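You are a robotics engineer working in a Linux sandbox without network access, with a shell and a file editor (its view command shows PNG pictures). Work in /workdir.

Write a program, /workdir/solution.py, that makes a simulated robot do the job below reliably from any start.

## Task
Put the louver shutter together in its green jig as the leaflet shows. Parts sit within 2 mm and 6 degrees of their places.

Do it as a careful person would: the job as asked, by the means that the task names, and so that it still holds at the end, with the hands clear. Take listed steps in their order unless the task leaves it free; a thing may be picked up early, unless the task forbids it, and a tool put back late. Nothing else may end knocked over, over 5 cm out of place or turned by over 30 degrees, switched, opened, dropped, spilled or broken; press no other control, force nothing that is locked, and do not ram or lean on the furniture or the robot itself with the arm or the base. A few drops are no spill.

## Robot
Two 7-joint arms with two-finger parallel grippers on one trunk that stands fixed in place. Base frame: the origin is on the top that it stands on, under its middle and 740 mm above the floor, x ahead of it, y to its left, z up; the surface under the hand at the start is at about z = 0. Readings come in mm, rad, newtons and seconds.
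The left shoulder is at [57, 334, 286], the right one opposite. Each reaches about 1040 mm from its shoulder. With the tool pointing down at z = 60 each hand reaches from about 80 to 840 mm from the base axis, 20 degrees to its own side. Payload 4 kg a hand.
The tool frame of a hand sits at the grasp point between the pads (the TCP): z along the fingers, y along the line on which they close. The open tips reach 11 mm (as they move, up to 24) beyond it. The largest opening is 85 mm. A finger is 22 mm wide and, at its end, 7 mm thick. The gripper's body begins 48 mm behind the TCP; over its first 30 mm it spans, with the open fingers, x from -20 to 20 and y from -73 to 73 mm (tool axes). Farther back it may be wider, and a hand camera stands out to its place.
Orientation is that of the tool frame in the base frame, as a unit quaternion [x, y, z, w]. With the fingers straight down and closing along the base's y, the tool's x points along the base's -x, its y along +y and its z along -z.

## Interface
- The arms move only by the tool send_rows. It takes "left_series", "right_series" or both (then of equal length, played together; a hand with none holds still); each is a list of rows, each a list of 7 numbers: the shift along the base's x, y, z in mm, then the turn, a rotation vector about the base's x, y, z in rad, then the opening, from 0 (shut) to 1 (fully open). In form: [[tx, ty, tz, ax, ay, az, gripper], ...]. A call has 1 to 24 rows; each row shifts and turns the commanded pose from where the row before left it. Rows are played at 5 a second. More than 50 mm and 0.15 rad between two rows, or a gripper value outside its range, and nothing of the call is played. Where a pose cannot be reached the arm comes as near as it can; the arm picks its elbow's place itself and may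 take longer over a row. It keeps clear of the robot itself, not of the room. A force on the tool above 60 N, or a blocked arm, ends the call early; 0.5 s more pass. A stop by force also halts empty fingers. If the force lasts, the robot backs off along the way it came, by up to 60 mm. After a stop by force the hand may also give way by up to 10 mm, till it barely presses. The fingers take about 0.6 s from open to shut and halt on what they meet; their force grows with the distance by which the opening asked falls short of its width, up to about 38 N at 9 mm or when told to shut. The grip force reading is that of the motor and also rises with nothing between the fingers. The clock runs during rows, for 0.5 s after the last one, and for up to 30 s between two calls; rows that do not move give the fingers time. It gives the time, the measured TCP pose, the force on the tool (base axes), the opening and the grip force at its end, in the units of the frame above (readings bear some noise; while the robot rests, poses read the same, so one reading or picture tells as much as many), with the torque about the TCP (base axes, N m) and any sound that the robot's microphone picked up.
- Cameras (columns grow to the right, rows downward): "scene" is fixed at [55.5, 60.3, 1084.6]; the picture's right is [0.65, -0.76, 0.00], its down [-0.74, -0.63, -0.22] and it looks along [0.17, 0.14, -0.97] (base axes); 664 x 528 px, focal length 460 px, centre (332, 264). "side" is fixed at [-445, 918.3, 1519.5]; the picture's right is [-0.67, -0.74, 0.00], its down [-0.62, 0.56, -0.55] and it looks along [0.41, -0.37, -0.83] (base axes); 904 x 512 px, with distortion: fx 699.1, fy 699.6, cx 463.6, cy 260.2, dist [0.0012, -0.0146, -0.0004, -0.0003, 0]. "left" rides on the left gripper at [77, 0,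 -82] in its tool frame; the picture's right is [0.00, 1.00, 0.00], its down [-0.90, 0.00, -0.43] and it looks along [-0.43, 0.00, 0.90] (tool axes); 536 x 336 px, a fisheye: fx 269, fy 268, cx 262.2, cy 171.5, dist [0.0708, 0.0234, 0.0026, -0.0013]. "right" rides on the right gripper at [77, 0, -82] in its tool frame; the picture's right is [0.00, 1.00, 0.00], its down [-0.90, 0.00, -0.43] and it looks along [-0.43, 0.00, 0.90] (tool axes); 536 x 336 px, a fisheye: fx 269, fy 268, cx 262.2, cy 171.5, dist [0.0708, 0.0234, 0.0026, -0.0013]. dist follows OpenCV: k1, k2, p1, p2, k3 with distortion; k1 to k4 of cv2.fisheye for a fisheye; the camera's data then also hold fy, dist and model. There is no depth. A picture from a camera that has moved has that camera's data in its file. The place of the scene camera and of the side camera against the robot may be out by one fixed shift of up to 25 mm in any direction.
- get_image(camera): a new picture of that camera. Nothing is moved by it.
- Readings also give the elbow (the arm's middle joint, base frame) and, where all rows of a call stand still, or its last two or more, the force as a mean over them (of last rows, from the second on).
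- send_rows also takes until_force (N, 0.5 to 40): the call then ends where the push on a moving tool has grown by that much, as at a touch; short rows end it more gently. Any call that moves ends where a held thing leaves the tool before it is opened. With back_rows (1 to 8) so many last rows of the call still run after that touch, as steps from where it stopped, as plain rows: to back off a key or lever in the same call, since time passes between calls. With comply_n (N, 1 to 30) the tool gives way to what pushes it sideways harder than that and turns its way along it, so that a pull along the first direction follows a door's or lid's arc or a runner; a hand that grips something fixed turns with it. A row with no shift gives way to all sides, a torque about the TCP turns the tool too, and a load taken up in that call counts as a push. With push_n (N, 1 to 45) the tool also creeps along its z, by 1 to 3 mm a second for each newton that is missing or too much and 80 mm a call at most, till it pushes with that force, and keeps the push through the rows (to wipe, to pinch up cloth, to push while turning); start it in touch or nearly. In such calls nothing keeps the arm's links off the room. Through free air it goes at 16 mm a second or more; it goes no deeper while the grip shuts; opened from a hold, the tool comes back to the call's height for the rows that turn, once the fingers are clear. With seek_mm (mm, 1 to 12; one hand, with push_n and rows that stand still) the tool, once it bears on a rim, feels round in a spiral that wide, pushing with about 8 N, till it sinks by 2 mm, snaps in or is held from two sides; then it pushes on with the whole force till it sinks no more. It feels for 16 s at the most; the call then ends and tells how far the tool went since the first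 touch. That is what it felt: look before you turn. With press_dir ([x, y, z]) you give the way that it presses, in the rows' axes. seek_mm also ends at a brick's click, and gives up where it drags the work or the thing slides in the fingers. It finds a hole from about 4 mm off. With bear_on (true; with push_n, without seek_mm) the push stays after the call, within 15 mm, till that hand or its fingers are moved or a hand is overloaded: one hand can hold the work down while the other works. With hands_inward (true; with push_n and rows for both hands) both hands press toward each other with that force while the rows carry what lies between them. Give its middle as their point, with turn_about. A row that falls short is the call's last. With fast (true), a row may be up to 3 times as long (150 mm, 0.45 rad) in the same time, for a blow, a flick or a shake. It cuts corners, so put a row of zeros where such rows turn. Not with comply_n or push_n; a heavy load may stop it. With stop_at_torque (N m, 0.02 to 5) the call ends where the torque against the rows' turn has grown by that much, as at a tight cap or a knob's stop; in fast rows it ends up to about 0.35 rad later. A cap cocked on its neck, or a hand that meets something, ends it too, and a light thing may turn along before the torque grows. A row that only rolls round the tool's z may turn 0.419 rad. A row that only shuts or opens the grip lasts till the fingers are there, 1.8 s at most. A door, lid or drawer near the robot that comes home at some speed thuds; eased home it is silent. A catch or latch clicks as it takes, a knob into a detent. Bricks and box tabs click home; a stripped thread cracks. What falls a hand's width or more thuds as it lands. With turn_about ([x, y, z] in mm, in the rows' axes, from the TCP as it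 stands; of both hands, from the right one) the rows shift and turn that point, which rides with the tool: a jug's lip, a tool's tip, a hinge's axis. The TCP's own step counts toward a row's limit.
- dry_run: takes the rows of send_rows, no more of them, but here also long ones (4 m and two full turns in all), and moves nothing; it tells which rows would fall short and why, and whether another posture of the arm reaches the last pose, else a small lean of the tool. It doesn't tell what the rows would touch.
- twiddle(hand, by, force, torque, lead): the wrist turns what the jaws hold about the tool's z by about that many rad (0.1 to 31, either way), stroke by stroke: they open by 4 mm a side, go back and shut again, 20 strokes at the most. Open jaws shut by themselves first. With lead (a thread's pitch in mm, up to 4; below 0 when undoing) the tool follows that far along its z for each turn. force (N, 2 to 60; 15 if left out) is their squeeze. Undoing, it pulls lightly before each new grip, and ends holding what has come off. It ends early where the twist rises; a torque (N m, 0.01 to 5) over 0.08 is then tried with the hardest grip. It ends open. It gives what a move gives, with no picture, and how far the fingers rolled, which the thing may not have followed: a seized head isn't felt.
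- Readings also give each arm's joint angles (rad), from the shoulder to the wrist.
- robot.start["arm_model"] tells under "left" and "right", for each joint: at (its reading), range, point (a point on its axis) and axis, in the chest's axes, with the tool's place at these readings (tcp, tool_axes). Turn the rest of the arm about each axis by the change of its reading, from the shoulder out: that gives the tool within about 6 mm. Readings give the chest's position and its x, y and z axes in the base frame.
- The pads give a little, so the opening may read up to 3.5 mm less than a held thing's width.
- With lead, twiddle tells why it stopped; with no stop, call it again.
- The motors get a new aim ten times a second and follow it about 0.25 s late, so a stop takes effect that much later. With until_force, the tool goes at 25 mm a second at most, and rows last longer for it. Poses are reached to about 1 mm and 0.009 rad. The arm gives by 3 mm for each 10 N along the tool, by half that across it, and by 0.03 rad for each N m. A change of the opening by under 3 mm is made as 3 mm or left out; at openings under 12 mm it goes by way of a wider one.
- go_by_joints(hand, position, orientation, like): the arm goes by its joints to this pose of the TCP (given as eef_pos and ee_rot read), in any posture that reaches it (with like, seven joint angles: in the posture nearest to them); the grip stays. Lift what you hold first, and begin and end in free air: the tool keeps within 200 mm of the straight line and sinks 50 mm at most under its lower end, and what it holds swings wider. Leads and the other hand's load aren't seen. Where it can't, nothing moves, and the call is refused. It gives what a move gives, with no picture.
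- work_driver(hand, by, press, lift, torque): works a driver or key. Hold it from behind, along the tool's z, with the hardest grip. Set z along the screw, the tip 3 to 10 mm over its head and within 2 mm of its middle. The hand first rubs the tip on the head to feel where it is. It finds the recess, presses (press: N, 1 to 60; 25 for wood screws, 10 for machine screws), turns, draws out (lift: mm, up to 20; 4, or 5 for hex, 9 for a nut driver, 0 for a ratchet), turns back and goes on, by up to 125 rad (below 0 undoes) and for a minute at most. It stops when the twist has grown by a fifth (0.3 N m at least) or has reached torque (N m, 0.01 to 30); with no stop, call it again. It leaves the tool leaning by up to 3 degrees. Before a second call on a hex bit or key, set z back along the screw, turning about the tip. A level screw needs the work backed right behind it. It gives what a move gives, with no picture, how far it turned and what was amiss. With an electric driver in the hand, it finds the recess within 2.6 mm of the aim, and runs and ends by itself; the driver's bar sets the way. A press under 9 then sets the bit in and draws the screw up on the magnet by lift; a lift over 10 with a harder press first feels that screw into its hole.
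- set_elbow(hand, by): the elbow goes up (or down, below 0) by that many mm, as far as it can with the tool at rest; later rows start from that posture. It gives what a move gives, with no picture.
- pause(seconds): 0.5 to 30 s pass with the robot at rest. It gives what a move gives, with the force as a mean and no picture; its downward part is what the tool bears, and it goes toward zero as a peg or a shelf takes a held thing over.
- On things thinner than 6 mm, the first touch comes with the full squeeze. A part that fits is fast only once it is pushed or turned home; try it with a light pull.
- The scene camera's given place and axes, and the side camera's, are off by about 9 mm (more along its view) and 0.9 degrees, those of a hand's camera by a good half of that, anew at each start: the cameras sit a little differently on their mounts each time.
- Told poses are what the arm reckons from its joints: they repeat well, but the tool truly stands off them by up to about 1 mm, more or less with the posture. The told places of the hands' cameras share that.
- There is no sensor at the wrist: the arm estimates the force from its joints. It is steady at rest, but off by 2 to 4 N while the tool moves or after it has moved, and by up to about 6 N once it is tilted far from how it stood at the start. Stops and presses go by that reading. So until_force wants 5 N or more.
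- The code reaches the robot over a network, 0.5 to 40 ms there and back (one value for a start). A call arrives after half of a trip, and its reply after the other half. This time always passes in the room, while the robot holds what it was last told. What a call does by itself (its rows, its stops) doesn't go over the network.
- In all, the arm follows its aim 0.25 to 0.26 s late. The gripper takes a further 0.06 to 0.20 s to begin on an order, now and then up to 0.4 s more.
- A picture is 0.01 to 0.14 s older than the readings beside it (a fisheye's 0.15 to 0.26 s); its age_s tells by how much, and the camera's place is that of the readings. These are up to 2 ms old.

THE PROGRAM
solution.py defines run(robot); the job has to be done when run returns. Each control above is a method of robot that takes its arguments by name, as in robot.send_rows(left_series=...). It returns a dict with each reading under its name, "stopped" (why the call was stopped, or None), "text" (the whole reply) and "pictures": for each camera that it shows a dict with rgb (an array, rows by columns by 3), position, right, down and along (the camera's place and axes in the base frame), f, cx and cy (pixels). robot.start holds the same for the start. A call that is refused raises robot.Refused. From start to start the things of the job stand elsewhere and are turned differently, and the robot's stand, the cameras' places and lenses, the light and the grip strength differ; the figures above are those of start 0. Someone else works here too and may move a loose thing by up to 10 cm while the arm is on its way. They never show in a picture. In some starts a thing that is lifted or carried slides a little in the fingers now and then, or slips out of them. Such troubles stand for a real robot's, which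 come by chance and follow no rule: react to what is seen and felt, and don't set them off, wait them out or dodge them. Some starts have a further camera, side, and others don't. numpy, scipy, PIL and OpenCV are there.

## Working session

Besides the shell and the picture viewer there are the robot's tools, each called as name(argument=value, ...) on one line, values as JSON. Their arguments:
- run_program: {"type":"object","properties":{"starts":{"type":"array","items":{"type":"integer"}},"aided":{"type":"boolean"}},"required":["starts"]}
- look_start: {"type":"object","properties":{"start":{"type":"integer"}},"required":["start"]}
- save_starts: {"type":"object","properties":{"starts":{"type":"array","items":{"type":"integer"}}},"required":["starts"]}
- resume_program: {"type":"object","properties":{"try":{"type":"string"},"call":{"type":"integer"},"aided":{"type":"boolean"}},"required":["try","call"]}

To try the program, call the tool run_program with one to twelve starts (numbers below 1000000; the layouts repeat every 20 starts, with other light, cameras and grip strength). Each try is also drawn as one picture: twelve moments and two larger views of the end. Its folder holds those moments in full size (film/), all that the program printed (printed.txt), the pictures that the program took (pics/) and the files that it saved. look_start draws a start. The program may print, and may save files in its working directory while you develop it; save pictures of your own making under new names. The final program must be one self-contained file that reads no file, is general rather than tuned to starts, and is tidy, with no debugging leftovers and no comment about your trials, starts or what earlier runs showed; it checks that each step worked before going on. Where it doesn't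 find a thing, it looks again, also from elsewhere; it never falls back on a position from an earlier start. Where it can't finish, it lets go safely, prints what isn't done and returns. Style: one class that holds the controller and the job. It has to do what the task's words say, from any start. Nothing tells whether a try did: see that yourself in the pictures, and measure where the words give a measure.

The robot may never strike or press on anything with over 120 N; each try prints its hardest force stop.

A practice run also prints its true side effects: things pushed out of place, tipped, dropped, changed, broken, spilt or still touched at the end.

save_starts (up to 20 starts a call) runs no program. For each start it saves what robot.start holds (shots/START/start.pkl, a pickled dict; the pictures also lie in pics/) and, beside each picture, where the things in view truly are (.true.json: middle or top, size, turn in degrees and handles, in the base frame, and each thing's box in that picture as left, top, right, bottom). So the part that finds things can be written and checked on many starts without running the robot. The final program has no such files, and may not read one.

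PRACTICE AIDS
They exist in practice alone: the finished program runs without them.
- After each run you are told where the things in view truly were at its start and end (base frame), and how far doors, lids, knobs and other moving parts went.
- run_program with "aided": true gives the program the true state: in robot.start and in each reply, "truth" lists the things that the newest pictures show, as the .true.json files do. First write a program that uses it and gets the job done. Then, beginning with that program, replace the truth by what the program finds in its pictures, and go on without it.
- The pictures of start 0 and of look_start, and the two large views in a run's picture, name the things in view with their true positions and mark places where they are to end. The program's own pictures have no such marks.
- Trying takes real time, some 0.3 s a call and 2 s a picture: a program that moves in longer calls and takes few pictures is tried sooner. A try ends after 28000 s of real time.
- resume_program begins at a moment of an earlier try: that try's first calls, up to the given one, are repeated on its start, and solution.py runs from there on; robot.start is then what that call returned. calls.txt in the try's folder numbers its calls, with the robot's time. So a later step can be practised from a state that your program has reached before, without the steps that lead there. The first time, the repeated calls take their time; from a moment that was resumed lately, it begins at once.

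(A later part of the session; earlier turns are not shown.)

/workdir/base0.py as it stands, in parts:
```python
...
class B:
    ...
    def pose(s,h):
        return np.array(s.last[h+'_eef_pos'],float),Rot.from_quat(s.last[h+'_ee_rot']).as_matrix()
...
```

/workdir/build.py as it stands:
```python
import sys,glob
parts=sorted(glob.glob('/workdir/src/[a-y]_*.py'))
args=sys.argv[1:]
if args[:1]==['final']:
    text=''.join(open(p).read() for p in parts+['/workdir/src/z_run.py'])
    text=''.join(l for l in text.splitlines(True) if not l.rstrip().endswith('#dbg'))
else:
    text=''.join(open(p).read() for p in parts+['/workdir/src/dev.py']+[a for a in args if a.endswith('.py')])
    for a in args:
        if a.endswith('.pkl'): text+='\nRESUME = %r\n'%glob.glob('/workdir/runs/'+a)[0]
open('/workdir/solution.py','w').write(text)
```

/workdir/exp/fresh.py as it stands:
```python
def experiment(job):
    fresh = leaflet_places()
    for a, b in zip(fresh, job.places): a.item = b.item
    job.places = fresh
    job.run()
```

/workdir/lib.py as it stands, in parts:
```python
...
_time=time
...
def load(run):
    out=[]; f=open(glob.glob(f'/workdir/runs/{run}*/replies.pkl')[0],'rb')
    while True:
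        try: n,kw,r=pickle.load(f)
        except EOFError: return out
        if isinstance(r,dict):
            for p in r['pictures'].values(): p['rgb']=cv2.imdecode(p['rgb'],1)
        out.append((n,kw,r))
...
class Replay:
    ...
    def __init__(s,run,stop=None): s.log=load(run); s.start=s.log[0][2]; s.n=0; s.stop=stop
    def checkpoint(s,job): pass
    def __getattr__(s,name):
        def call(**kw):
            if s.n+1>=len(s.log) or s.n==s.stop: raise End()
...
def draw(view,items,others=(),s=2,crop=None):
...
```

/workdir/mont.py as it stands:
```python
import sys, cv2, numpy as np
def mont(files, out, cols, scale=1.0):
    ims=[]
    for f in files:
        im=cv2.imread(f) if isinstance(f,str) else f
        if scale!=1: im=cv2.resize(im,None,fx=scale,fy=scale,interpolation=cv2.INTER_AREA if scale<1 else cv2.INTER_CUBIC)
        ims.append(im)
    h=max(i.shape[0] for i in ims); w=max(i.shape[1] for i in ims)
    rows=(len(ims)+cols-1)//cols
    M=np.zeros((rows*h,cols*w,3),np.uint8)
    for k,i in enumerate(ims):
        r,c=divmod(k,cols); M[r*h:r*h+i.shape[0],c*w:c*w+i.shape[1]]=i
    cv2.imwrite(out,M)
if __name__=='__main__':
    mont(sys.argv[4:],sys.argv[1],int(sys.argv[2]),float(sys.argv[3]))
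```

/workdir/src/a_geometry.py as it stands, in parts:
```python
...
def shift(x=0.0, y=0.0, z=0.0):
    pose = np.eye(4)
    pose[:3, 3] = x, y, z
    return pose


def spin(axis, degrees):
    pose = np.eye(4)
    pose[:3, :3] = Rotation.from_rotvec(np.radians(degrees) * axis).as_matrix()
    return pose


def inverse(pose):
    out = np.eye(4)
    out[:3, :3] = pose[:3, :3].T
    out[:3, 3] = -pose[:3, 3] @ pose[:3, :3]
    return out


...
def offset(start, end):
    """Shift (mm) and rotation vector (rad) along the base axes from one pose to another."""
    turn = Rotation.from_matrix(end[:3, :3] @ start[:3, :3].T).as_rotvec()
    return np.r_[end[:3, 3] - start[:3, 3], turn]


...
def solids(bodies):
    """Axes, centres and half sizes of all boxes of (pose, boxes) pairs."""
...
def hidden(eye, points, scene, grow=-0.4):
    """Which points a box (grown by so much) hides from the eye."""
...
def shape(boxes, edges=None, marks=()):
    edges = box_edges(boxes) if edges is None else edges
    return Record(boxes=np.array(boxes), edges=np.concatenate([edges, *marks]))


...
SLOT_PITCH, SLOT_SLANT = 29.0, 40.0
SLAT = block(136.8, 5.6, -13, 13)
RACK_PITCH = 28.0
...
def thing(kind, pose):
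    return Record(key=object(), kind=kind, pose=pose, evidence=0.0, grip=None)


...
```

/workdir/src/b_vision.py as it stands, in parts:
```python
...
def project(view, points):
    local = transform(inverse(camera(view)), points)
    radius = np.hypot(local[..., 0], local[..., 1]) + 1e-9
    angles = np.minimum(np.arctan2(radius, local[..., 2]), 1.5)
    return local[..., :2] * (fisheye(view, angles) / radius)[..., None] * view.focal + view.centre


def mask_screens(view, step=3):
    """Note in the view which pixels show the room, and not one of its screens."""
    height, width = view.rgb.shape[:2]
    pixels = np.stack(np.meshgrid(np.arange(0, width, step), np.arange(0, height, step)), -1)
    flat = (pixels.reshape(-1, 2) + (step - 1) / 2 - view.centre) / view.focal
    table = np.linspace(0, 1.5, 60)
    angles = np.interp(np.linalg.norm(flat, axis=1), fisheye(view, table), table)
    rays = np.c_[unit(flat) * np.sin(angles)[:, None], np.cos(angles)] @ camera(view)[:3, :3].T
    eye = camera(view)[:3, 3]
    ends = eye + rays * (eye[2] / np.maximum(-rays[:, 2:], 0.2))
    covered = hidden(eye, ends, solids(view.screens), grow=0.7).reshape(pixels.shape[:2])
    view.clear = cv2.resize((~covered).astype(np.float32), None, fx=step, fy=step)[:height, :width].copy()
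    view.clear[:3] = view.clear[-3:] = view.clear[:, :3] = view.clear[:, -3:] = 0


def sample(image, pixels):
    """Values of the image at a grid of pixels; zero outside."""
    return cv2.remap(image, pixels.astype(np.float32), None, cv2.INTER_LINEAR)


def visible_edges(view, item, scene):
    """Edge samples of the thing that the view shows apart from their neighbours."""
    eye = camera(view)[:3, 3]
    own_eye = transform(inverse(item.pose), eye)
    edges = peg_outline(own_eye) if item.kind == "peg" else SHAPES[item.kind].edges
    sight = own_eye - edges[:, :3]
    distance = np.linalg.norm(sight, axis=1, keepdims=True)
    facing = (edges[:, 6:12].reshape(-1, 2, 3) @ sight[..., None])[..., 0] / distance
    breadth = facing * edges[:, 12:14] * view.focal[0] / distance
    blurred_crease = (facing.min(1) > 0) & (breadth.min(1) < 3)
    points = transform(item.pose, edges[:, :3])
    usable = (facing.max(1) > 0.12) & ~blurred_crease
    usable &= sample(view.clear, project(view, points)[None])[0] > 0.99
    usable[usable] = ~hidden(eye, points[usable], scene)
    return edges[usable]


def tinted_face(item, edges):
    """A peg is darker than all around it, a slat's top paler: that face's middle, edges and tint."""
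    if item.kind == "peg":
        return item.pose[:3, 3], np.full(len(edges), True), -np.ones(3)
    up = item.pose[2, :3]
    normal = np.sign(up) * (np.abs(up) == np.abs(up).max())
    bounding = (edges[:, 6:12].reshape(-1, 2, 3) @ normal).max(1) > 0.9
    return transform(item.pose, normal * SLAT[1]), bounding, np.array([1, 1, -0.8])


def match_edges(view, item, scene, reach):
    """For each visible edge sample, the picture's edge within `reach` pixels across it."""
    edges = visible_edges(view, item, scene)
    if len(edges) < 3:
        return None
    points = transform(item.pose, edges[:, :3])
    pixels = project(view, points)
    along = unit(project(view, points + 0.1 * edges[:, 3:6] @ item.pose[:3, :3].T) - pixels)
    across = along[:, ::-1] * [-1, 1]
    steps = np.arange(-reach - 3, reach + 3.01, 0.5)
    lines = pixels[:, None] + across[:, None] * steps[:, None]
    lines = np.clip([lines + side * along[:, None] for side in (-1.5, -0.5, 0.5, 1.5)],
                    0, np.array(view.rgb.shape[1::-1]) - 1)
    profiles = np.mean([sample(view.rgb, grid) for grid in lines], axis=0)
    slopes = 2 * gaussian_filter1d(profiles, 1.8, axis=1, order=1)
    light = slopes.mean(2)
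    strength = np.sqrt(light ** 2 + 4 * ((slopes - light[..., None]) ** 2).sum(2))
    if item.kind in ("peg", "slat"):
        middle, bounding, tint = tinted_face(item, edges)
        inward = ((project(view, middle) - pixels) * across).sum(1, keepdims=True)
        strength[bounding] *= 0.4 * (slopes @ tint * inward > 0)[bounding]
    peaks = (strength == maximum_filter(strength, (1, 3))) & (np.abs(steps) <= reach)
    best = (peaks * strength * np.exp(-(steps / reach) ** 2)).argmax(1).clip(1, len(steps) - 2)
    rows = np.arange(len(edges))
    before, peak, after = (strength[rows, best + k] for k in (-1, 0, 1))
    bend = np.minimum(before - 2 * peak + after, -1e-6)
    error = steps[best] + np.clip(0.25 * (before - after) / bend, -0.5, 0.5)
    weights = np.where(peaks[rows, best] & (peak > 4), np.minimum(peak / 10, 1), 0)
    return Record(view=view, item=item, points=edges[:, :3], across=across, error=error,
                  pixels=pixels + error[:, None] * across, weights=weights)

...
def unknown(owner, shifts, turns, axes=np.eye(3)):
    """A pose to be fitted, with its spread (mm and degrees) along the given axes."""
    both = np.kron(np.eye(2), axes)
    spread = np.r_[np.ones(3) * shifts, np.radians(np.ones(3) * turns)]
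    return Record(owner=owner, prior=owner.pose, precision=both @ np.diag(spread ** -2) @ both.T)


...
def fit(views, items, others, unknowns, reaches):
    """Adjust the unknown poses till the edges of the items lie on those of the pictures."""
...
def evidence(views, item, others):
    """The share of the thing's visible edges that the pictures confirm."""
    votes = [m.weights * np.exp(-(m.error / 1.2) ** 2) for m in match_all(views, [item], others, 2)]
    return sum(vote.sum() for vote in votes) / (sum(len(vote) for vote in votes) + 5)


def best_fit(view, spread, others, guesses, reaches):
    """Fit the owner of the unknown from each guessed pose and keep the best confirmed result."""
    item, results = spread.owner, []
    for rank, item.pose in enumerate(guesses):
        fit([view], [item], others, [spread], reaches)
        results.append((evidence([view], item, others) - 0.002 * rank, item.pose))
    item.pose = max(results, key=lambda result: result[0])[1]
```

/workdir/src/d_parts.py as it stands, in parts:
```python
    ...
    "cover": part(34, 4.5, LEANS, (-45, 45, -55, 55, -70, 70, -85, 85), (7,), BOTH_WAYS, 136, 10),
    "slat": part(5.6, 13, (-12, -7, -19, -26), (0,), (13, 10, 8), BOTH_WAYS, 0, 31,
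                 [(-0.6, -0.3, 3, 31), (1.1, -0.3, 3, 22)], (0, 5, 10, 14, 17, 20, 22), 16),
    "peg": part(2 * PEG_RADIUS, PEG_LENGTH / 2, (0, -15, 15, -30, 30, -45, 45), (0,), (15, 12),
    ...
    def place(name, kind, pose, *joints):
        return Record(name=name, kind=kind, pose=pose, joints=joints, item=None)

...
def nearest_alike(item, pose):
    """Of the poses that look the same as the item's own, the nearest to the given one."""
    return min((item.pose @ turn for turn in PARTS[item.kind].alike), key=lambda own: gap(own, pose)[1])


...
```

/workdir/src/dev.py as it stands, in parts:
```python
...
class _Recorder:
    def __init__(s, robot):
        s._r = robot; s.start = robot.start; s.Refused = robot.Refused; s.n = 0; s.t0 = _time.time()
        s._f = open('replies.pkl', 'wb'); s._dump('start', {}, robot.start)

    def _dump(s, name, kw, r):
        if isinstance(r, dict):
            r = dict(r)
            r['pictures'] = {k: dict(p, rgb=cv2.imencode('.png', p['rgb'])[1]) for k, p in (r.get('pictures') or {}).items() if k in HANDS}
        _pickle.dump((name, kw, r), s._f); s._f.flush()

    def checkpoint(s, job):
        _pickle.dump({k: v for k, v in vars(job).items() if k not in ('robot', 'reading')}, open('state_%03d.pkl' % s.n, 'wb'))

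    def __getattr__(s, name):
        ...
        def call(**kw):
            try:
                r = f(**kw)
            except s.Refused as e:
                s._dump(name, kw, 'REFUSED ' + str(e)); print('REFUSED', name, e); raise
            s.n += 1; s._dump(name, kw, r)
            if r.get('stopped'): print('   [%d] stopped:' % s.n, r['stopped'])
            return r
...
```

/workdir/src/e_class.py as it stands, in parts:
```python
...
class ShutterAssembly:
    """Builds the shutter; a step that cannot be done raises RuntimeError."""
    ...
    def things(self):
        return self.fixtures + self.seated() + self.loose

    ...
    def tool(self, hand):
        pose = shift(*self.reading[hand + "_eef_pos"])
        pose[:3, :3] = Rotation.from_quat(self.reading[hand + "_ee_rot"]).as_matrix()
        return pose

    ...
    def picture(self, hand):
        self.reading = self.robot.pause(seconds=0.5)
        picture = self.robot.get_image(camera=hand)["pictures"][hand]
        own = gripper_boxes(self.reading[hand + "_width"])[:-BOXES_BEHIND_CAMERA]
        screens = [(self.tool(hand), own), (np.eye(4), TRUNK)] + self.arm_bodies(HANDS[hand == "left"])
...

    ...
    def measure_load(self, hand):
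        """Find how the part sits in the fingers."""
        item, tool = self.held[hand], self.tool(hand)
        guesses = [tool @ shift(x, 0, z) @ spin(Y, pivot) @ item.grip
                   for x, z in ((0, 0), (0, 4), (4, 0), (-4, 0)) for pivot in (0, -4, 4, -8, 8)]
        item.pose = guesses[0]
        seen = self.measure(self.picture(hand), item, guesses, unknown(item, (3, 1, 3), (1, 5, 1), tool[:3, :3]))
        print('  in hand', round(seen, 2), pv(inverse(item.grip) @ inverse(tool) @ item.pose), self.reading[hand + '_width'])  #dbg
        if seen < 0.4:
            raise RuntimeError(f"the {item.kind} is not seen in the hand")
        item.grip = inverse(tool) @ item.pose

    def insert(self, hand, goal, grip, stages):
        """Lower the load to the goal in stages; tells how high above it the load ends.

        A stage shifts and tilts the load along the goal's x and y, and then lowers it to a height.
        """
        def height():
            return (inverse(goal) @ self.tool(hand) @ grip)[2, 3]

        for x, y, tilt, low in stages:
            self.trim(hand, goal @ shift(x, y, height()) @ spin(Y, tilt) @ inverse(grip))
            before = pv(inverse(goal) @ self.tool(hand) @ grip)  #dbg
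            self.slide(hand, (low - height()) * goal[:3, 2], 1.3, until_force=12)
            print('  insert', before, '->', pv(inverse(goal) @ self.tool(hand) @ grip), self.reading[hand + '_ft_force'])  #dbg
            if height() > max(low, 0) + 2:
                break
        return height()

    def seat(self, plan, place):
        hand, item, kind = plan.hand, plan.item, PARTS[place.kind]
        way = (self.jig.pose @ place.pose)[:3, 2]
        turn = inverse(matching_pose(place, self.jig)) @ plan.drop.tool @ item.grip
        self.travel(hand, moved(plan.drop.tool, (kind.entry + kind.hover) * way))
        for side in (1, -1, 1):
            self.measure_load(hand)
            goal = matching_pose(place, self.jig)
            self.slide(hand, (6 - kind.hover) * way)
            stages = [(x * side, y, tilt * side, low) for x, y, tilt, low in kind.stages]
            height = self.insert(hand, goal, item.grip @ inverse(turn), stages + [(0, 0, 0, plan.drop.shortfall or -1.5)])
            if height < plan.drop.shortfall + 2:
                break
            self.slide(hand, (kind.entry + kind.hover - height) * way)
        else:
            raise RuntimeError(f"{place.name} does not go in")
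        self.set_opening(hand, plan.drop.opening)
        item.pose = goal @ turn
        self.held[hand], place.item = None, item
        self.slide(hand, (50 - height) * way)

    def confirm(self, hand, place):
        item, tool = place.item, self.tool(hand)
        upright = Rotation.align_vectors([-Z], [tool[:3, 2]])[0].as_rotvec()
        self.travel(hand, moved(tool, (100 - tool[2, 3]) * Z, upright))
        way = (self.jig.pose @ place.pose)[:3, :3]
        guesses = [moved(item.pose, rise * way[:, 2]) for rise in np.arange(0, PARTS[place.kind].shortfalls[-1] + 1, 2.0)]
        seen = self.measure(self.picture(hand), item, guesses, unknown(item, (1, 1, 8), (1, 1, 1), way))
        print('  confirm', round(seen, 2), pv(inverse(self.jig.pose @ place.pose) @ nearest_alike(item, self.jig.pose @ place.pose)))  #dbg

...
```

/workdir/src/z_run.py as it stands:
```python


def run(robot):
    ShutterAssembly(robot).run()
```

View /workdir/v/a.png

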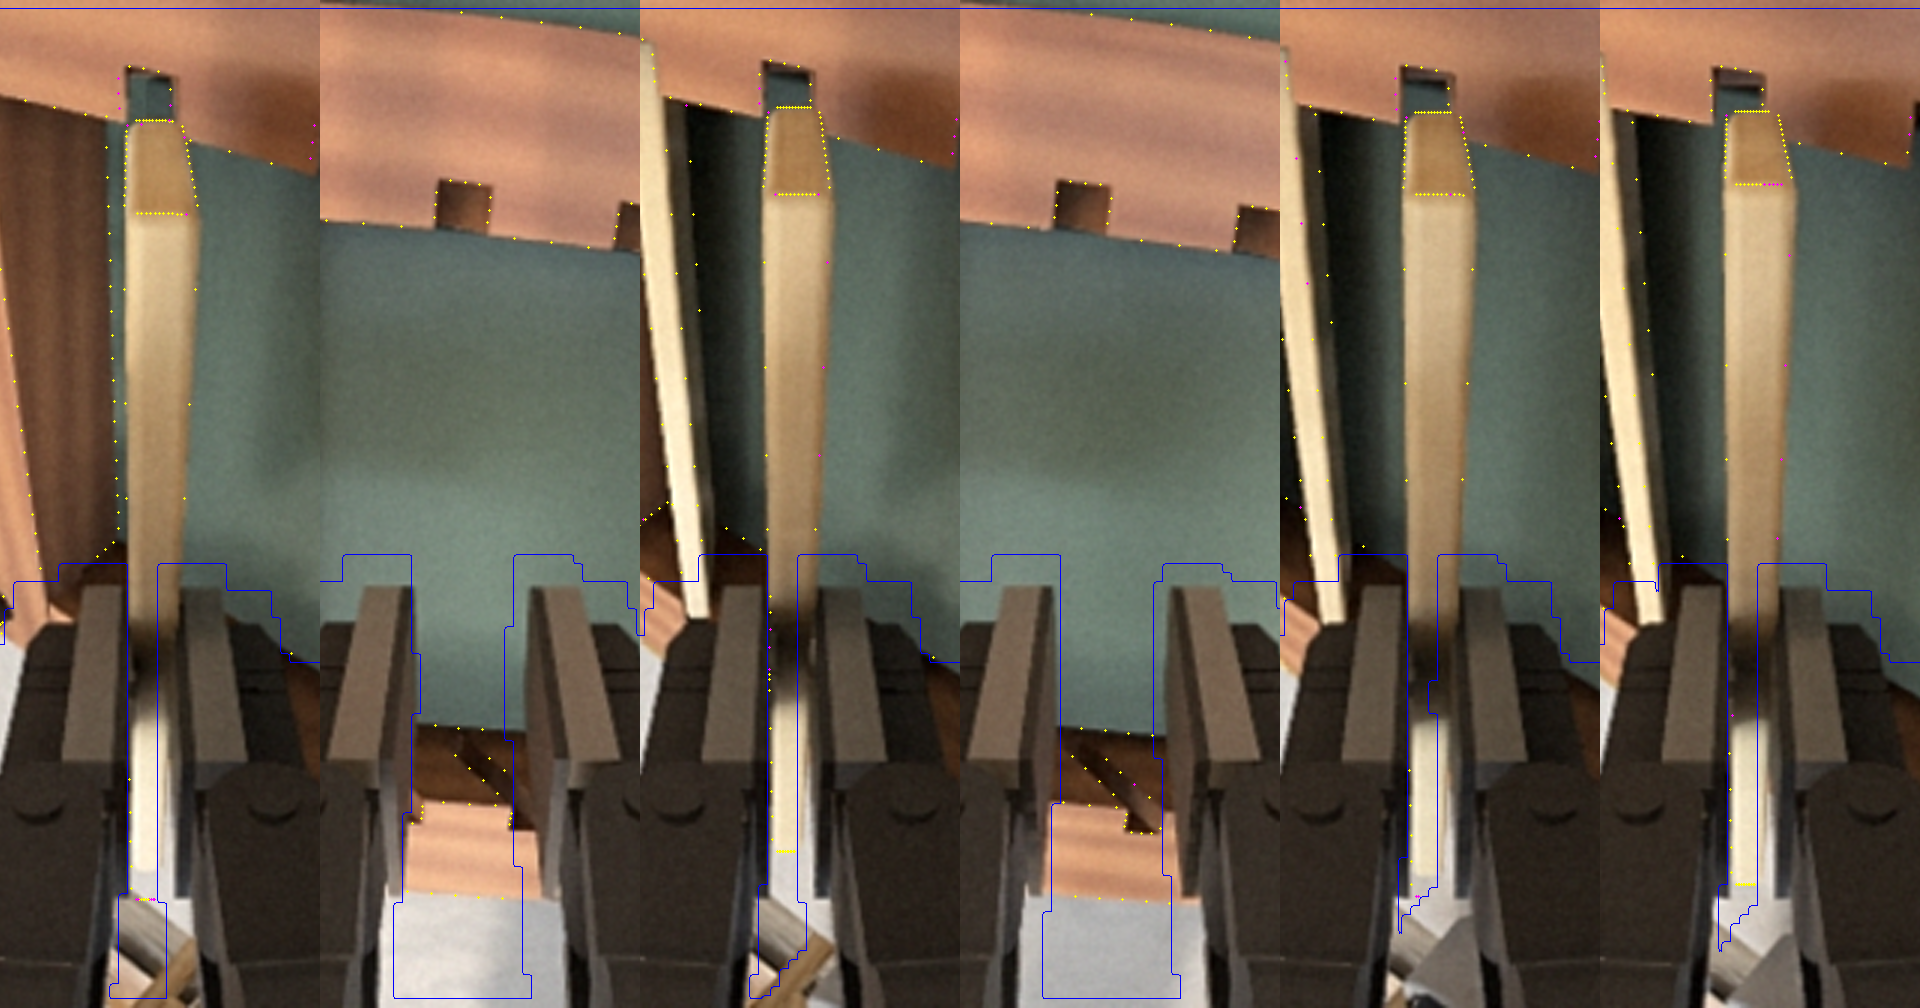

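```bash
cd /workdir && python3 - <<'E'
p='src/b_vision.py'; s=open(p).read()
s=s.replace('''        strength[bounding] *= 0.4 * (slopes @ tint * inward > 0)[bounding]
    peaks = (strength == maximum_filter(strength, (1, 3))) & (np.abs(steps) <= reach)
    best = (peaks * strength * np.exp''','''        strength[bounding] = np.maximum(slopes @ tint * np.sign(inward), 0)[bounding]
    peaks = (strength == maximum_filter(strength, (1, 3))) & (np.abs(steps) <= reach)
    best = (peaks * strength ** 0.5 * np.exp''')
s=s.replace("np.full(len(edges), True), -np.ones(3)","np.full(len(edges), True), np.full(3, -0.13)")
s=s.replace('''    for rank, item.pose in enumerate(guesses):
        fit([view], [item], others, [spread], reaches)
        results.append((evidence([view], item, others) - 0.002 * rank, item.pose))''','''    for item.pose in guesses:
        fit([view], [item], others, [spread], reaches)
        change = offset(spread.prior, item.pose)
        results.append((evidence([view], item, others) - 0.05 * np.sqrt(change @ spread.precision @ change), item.pose))''')
open(p,'w').write(s)
p='src/d_parts.py'; s=open(p).read()
s=s.replace("(0, 5, 10, 14, 17, 20, 22), 16)","(4, 9, 14, 17, 20, 22), 16)").replace("(-12, -7, -19, -26)","(-9, -14, -20, -26)")
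open(p,'w').write(s)
p='src/e_class.py'; s=open(p).read()
s=s.replace("unknown(item, (3, 1, 3), (1, 5, 1), tool[:3, :3]))","unknown(item, (2, 1, 3), (1, 3, 1), tool[:3, :3]))")
s=s.replace("""self.reading[hand + '_width'])  #dbg
        if seen < 0.4:""","""self.reading[hand + '_width'], self.robot.true(item))  #dbg
        if seen < 0.4:""")
s=s.replace("if height() > max(low, 0) + 2:","if height() > max(low, 0) + 2.5:").replace("if height < plan.drop.shortfall + 2:","if height < plan.drop.shortfall + 2.5:")
s=s.replace("""nearest_alike(item, self.jig.pose @ place.pose)))  #dbg""","""nearest_alike(item, self.jig.pose @ place.pose)), self.robot.true(item))  #dbg""")
open(p,'w').write(s)
p='src/dev.py'; s=open(p).read()
s=s.replace('''    def checkpoint(s, job):''','''    def true(s, item):
        near = [t for t in getattr(s, 'truth', None) or [] if item.kind.split()[-1] in t['name']]
        if not near: return ''
        t = min(near, key=lambda t: np.linalg.norm(item.pose[:3, 3] - t['centre']))
        d = np.array(t['centre']) - item.pose[:3, 3] + (item.kind == 'hinge stile') * 2.75 * item.pose[:3, 1]
        return 'true-est %s tilt %s' % ((d @ item.pose[:3, :3]).round(1), t['tilt']) if np.linalg.norm(d) < 25 else ''

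    def checkpoint(s, job):''').replace('''            s.n += 1; s._dump(name, kw, r)
''','''            s.n += 1; s._dump(name, kw, r); s.truth = r.get('truth')
''').replace("s.t0 = _time.time()","s.t0 = _time.time(); s.truth = None").replace("print('   [%d] stopped:' % s.n, r['stopped'])","print('   [%d]' % s.n, r['stopped'][:90])")
open(p,'w').write(s)
p='lib.py'; s=open(p).read()
s=s.replace("    def checkpoint(s,job): pass\n","    def checkpoint(s,job): pass\n    def true(s,item): return ''\n")
open(p,'w').write(s)
E
cat > t7.py <<'E'
from lib import *
import mont
st=pickle.load(open('runs/018_start3/state_374.pkl','rb'))
job=ShutterAssembly.__new__(ShutterAssembly); vars(job).update(st)
log=load('018_start3'); idx=[i for i,(n,k,r) in enumerate(log) if n=='get_image']
class R:
    def pause(s,**k): return log[s.i-1][2]
    def get_image(s,**k): return log[s.i][2]
    def true(s,i): return ''
job.robot=R(); h='right'; ims=[]
for j in idx:
    job.robot.i=j; job.reading=log[j-1][2]
    if job.reading['right_width']>8: continue
    it=thing('slat',None); it.grip=inverse(shift(7.9,0,26.6)@spin(Y,19)@spin(X,180)); job.held[h]=it
    v=job.picture(h); job.picture=lambda h:v; it.pose=job.tool(h)@it.grip
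    t=time.time(); job.measure_load(h); del job.picture; ims.append(draw(v,[it],job.things(),3)[:,700:900])
mont.mont(ims,'v/a.png',9)
E
python3 t7.py
```

```text
  in hand 0.8 (-0.4 -0.3 0.8 | 0.7 0.5 -0.3) 6.0 
  in hand 0.85 (-0.4 -0.5 0.9 | 1.2 2.3 -0.2) 6.0 
  in hand 0.8 (-0.3 -0.5 -3.2 | 0.3 0.1 -0.2) 6.0 
  in hand 0.83 (1.0 -0.5 3.4 | 0.8 1.2 -0.3) 6.0 
  in hand 0.82 (0.0 -0.4 0.7 | 0.6 1.7 -0.1) 6.0 
  in hand 0.84 (0.2 -0.3 0.4 | 0.7 3.5 -0.2) 6.0 
  in hand 0.87 (1.6 -0.7 2.4 | 0.6 1.1 -0.1) 6.0 
  in hand 0.81 (1.7 -0.9 1.4 | 0.6 -0.2 -0.2) 6.0 
  in hand 0.81 (2.4 -0.6 3.6 | 1.2 0.8 -0.4) 6.0 
```

View /workdir/v/a.png

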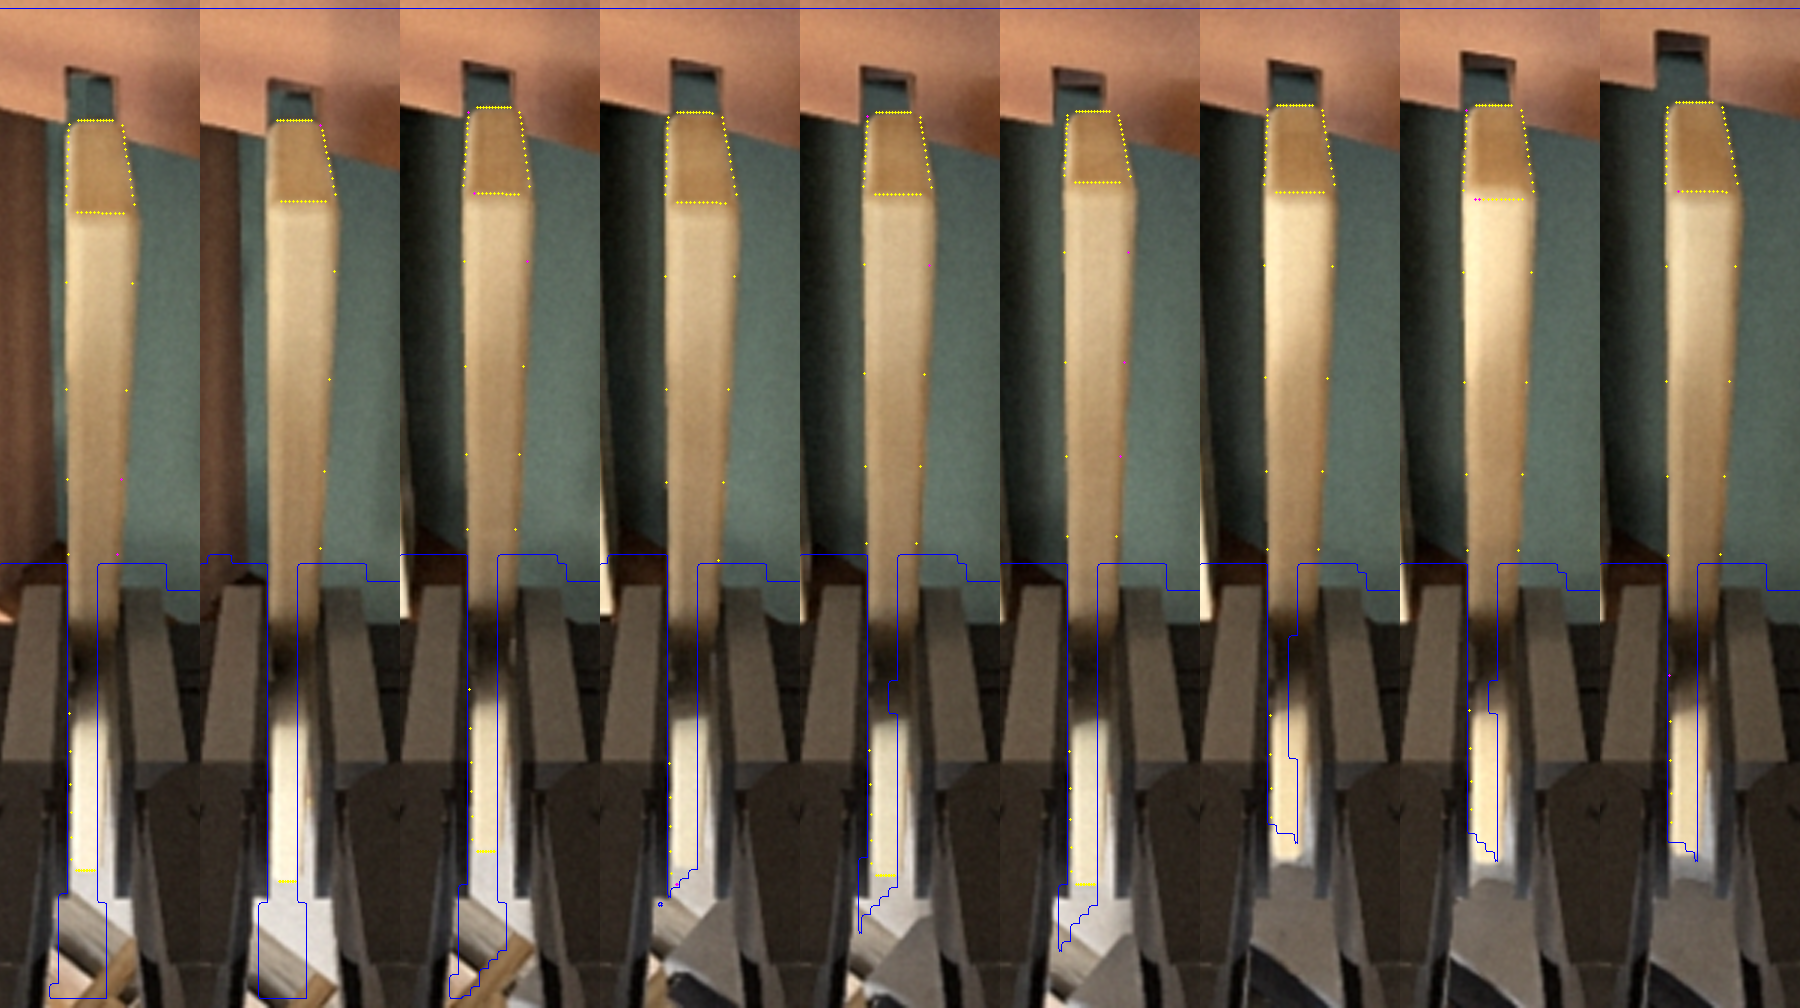

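```bash
cd /workdir && python3 - <<'E'
p='src/b_vision.py'; s=open(p).read()
s=s.replace('''    usable = (facing.max(1) > 0.12) & ~blurred_crease
    usable &= sample(view.clear, project(view, points)[None])[0] > 0.99
    usable[usable] = ~hidden(eye, points[usable], scene)
    return edges[usable]''','''    pixels = project(view, points)
    usable = (facing.max(1) > 0.12) & ~blurred_crease
    usable &= ((pixels > 3) & (pixels < np.array(view.clear.shape[::-1]) - 4)).all(1)
    usable[usable] = ~hidden(eye, points[usable], scene)
    doubtful = usable & (sample(view.clear, pixels[None])[0] < 0.99)
    usable[doubtful] = ~hidden(eye, points[doubtful], view.blockers, grow=1.0)
    return edges[usable]''')
s=s.replace('''    covered = hidden(eye, ends, solids(view.screens), grow=0.7)''','''    view.blockers = solids(view.screens)
    covered = hidden(eye, ends, view.blockers, grow=2.0)''').replace("def mask_screens(view, step=3)","def mask_screens(view, step=4)")
s=s.replace("cv2.resize((~covered).astype(np.float32), None, fx=step, fy=step)[:height, :width].copy()","cv2.resize((~covered).astype(np.float32), (width, height))")
open(p,'w').write(s)
E
sed -i 's/SLAT = block(136.8, 5.6,/SLAT = block(136.8, 5.85,/' src/a_geometry.py; python3 t7.py; python3 build.py exp/fresh.py 018_start3/state_374.pkl
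```

```text
  in hand 0.86 (-0.4 -0.4 0.8 | 1.0 0.5 -0.3) 6.0 
  in hand 0.86 (-0.4 -0.3 0.9 | 1.2 2.3 -0.3) 6.0 
  in hand 0.85 (-0.4 -0.5 -3.3 | 0.3 0.1 -0.2) 6.0 
  in hand 0.88 (0.1 -0.6 0.0 | 0.9 0.5 -0.3) 6.0 
  in hand 0.85 (-0.0 -0.5 0.6 | 0.7 1.8 -0.1) 6.0 
  in hand 0.85 (0.1 -0.4 0.3 | 0.9 3.5 -0.1) 6.0 
  in hand 0.89 (0.7 -0.7 -0.7 | 0.7 0.4 -0.2) 6.0 
  in hand 0.82 (1.4 -0.8 0.5 | 0.6 -0.2 -0.2) 6.0 
  in hand 0.85 (2.1 -0.5 2.8 | 1.2 0.8 -0.5) 6.0 
```

resume_program(try="018_start3", call=374, aided=true)

```text
start 3: the program ran to its end; ended at 781 s after 154 calls; force stops 0; side effects: none; picture: runs/019_start3/film.png
truly, at the start (base frame, mm): hinge stile middle [335.0, 257.0, 14.0], turned -177.0 degrees; plain stile middle [306.0, 343.0, 14.0], turned 178.0 degrees; shutter rail middle [445.0, -295.0, 14.0], turned 1.0 degrees; cover strip middle [308.0, 415.0, 5.0], turned 1.0 degrees; shutter rail middle [515.0, -327.0, 14.0], turned -3.0 degrees; cover strip middle [330.0, 515.0, 5.0], turned 12.0 degrees; corner peg middle [515.0, 141.0, 19.0], turned -10.0 degrees; corner peg middle [654.0, -231.0, 19.0], turned -62.0 degrees; corner peg middle [507.0, -185.0, 19.0], turned 98.0 degrees; corner peg middle [395.0, -353.0, 19.0], turned 39.0 degrees; louver slat middle [302.0, -226.0, 22.0], turned -90.0 degrees; louver slat middle [302.0, -254.0, 22.0], turned -90.0 degrees; louver slat middle [302.0, -282.0, 22.0], turned -90.0 degrees; louver slat middle [302.0, -310.0, 22.0], turned -90.0 degrees; louver slat middle [302.0, -338.0, 22.0], turned -90.0 degrees; louver slat middle [302.0, -366.0, 22.0], turned -90.0 degrees
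truly, at the end (base frame, mm): hinge stile middle [256.0, 20.0, 26.0], turned -90.0 degrees; plain stile middle [415.0, 20.0, 26.0], turned -90.0 degrees; shutter rail middle [337.0, -110.0, 26.0], turned -90.0 degrees; cover strip middle [259.0, 20.0, 45.0], turned -90.0 degrees; shutter rail middle [337.0, 151.0, 26.0], turned -90.0 degrees; cover strip middle [415.0, 20.0, 45.0], turned -90.0 degrees; corner peg middle [259.0, -110.0, 34.0], turned -108.0 degrees; corner peg middle [415.0, -110.0, 34.0], turned 89.0 degrees; corner peg middle [259.0, 151.0, 34.0], turned 169.0 degrees; corner peg middle [415.0, 151.0, 34.0], turned -169.0 degrees; louver slat middle [337.0, -67.0, 28.0], turned -90.0 degrees; louver slat middle [337.0, -38.0, 28.0], turned -90.0 degrees; louver slat middle [336.0, -9.0, 28.0], turned -90.0 degrees; louver slat middle [336.0, 20.0, 28.0], turned -90.0 degrees; louver slat middle [338.0, 49.0, 28.0], turned -90.0 degrees; louver slat middle [337.0, 78.0, 28.0], turned -90.0 degrees
1 (-0.1 -1.3 -1.2 | -0.8 -0.1 -0.1) true-est [-0.8  1.3  1.2] tilt 50
slat 6 call 432 right cost 1.1 0.1 0.9 grip (5.9 0.0 26.3 | 180.0 14.0 -0.0) 15.6 15.6 14 cpu 0.2
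  look 0.84 (301.9 -254.7 22.1 | 0.0 -0.0 0.1) moved [ 0.  -0.3  0. ]
  gripped 6.0 20.7 [0.4, -0.3, 2.6] (-0.0 -0.3 0.4 | 0.2 -0.2 -0.2)
  in hand 0.84 (-0.2 -0.8 -0.1 | 1.0 0.2 -0.2) 6.0 true-est [ 0.1 -0.   0.2] tilt 49
  insert (-0.4 0.1 36.4 | -0.0 3.1 0.0) -> (-0.5 0.0 31.7 | -0.0 3.1 0.0) [0.0, 0.5, 0.6]
  insert (1.2 -0.4 32.0 | -0.0 3.0 0.1) -> (0.8 -0.6 21.5 | -0.0 3.1 0.0) [-1.3, -0.3, 3.6]
  insert (-0.5 0.3 21.2 | -0.1 0.2 0.2) -> (-0.7 0.3 14.7 | -0.1 0.2 0.2) [1.0, -1.8, 1.5]
  confirm 0.82 (0.1 -1.1 -1.8 | -0.9 -0.0 0.1) true-est [0.1 1.1 1.7] tilt 50
slat 7 call 458 right cost 7.9 0.0 6.6 grip (5.9 -0.0 31.3 | 180.0 14.0 -0.0) 15.6 9.6 22 cpu 0.5
  look 0.77 (302.0 -226.6 22.1 | 0.0 -0.0 -0.0) moved [ 0.2 -0.2  0. ]
  gripped 6.0 20.6 [0.2, 1.2, 1.2] (-0.4 0.3 0.6 | -0.2 -0.3 -0.0)
  in hand 0.72 (-0.2 -0.1 2.0 | 0.7 -1.2 -0.2) 6.0 true-est [ 0.2  0.5 -1.9] tilt 47
  insert (-0.5 -0.4 38.0 | -0.1 3.0 -0.2) -> (-0.5 -0.4 31.8 | -0.1 3.1 -0.1) [-2.2, 1.9, 3.7]
  insert (1.1 -0.3 32.0 | -0.1 3.0 -0.2) -> (0.5 0.0 21.6 | 0.0 3.0 -0.2) [-4.8, 1.2, 5.4]
  insert (-0.1 0.1 21.9 | 0.2 0.0 0.1) -> (-0.3 0.1 21.9 | 0.2 0.0 0.1) [-0.5, 0.0, -0.4]
  elbow 15 [ 53.  25.  22. 121. -16.  36. -14.] [ 0.1 -0.1 -0.1  0.   0.   0. ]
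  confirm 0.81 (0.2 -0.5 -0.4 | -1.2 0.0 -0.0) true-est [-0.1  0.6  0.4] tilt 50
cover 1 call 485 left cost 1.1 0.1 0.0 grip (59.8 0.0 22.5 | 180.0 12.0 -0.0) 44 44 0 cpu 0.0
  look 0.9 (329.0 514.3 4.5 | -0.0 0.0 12.1) moved [-0.2 -1.   0. ]
  gripped 34.0 21.2 [-1.4, 1.6, 1.9] (-0.6 0.7 0.3 | -0.0 0.1 -0.1)
  in hand 0.81 (1.5 0.4 0.8 | 0.0 0.3 -0.1) 34.0 true-est [-0.8  0.5 -0.7] tilt 0
  insert (-0.5 0.5 18.1 | 0.1 0.1 0.1) -> (-0.2 0.3 0.3 | 0.1 0.1 -0.0) [0.2, 2.3, 5.8]
  confirm 0.87 (0.2 0.2 1.2 | 0.0 0.3 -0.1) true-est [-0.2 -0.1 -0.7] tilt 0
cover 2 call 508 left cost 0.8 0.1 0.1 grip (59.8 -0.0 22.5 | 180.0 12.0 -0.0) 44 44 0 cpu 0.0
  look 0.87 (306.9 414.3 4.5 | -0.0 0.0 1.2) moved [-0.7 -0.7  0. ]
  gripped 34.0 21.7 [-0.1, 1.4, 0.4] (0.5 -0.2 -0.6 | 0.1 -0.1 -0.0)
  in hand 0.82 (1.3 -0.3 -0.1 | 0.0 -0.2 -0.0) 34.0 true-est [-0.5  0.5 -0.8] tilt 0
  insert (0.1 0.3 15.5 | -0.1 -0.1 0.1) -> (0.1 0.4 0.2 | -0.0 -0.1 0.0) [-2.1, 1.9, 1.1]
  confirm 0.89 (0.5 0.3 1.2 | -0.1 0.2 0.1) true-est [-0.7 -0.1 -0.7] tilt 0
calls 528 real 110 cpu 7 robot t 780.5
```

```bash
cd /workdir && cut -c1-130 runs/019_start3/printed.txt | head -18; ls runs/019_start3/pics | tail -3; python3 mont.py v/a.png 2 1.5 runs/019_start3/film/11_*.png $(ls runs/019_start3/pics/*.png | tail -1)
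```

```text
slat 4 call 374 right cost 0.3 0.1 0.1 grip (5.9 0.0 26.3 | 180.0 14.0 -0.0) 15.6 15.6 4 cpu 0.1
  look 0.85 (302.1 -310.6 22.1 | 0.0 -0.0 0.1) moved [ 0.  -0.3 -0. ]
  gripped 6.0 20.7 [-0.3, 3.3, 2.0] (0.7 0.2 -0.3 | -0.0 -0.1 -0.2)
  in hand 0.86 (-1.4 -0.7 0.9 | 1.2 0.1 -0.2) 6.0 true-est [ 0.4  0.6 -1.1] tilt 49
  insert (-1.0 -0.3 36.8 | -0.1 3.1 0.0) -> (-1.0 -0.2 30.9 | -0.0 3.2 0.1) [0.3, 0.9, 1.4]
  insert (1.5 -0.8 30.8 | 0.0 3.1 0.3) -> (1.0 -0.0 22.0 | -0.1 3.3 0.1) [-1.1, 1.4, 3.9]
  insert (-0.5 -0.3 22.5 | -0.2 0.1 0.0) -> (-0.9 -0.2 5.3 | -0.1 0.2 0.0) [-0.5, 2.3, 6.4]
  elbow 12 [ 61.  31.  20. 110. -15.  42. -28.] [ 0.   -0.1   0.3  -0.    0.   -0.01]
  confirm 0.82 (-0.0 -1.5 -0.1 | -0.9 -0.1 -0.1) true-est [-0.8  0.8  0.7] tilt 50
slat 5 call 401 right cost 0.3 0.1 0.1 grip (5.9 0.0 26.3 | 180.0 14.0 -0.0) 15.6 15.6 4 cpu 0.0
  look 0.87 (302.0 -282.5 22.1 | 0.0 -0.0 0.0) moved [-0.  -0.1 -0. ]
  gripped 6.0 20.6 [-0.5, 0.3, 1.5] (-0.5 -0.1 -0.1 | -0.1 0.1 0.1)
  in hand 0.85 (-0.1 -1.1 0.1 | 0.9 0.6 -0.2) 6.0 true-est [ 0.7  0.1 -0.3] tilt 49
  insert (-1.3 0.0 36.2 | 0.2 2.9 0.1) -> (-1.4 -0.4 30.9 | 0.2 2.8 0.1) [-0.8, 0.4, 1.9]
  insert (1.5 -0.3 31.1 | 0.2 2.9 0.1) -> (0.9 -0.3 22.1 | 0.2 2.8 0.0) [-2.1, 0.1, 2.6]
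  insert (-0.2 -0.5 21.8 | 0.0 0.0 -0.0) -> (-1.2 -0.6 4.0 | 0.2 0.2 0.0) [-0.4, 1.3, 1.8]
  elbow 11 [ 58.  29.  20. 115. -15.  39. -24.] [-0.1  0.7 -0.2  0.   0.  -0. ]
  confirm 0.81 (-0.1 -1.3 -1.2 | -0.8 -0.1 -0.1) true-est [-0.8  1.3  1.2] tilt 50
575_left.png
583_left.json
583_left.png
```

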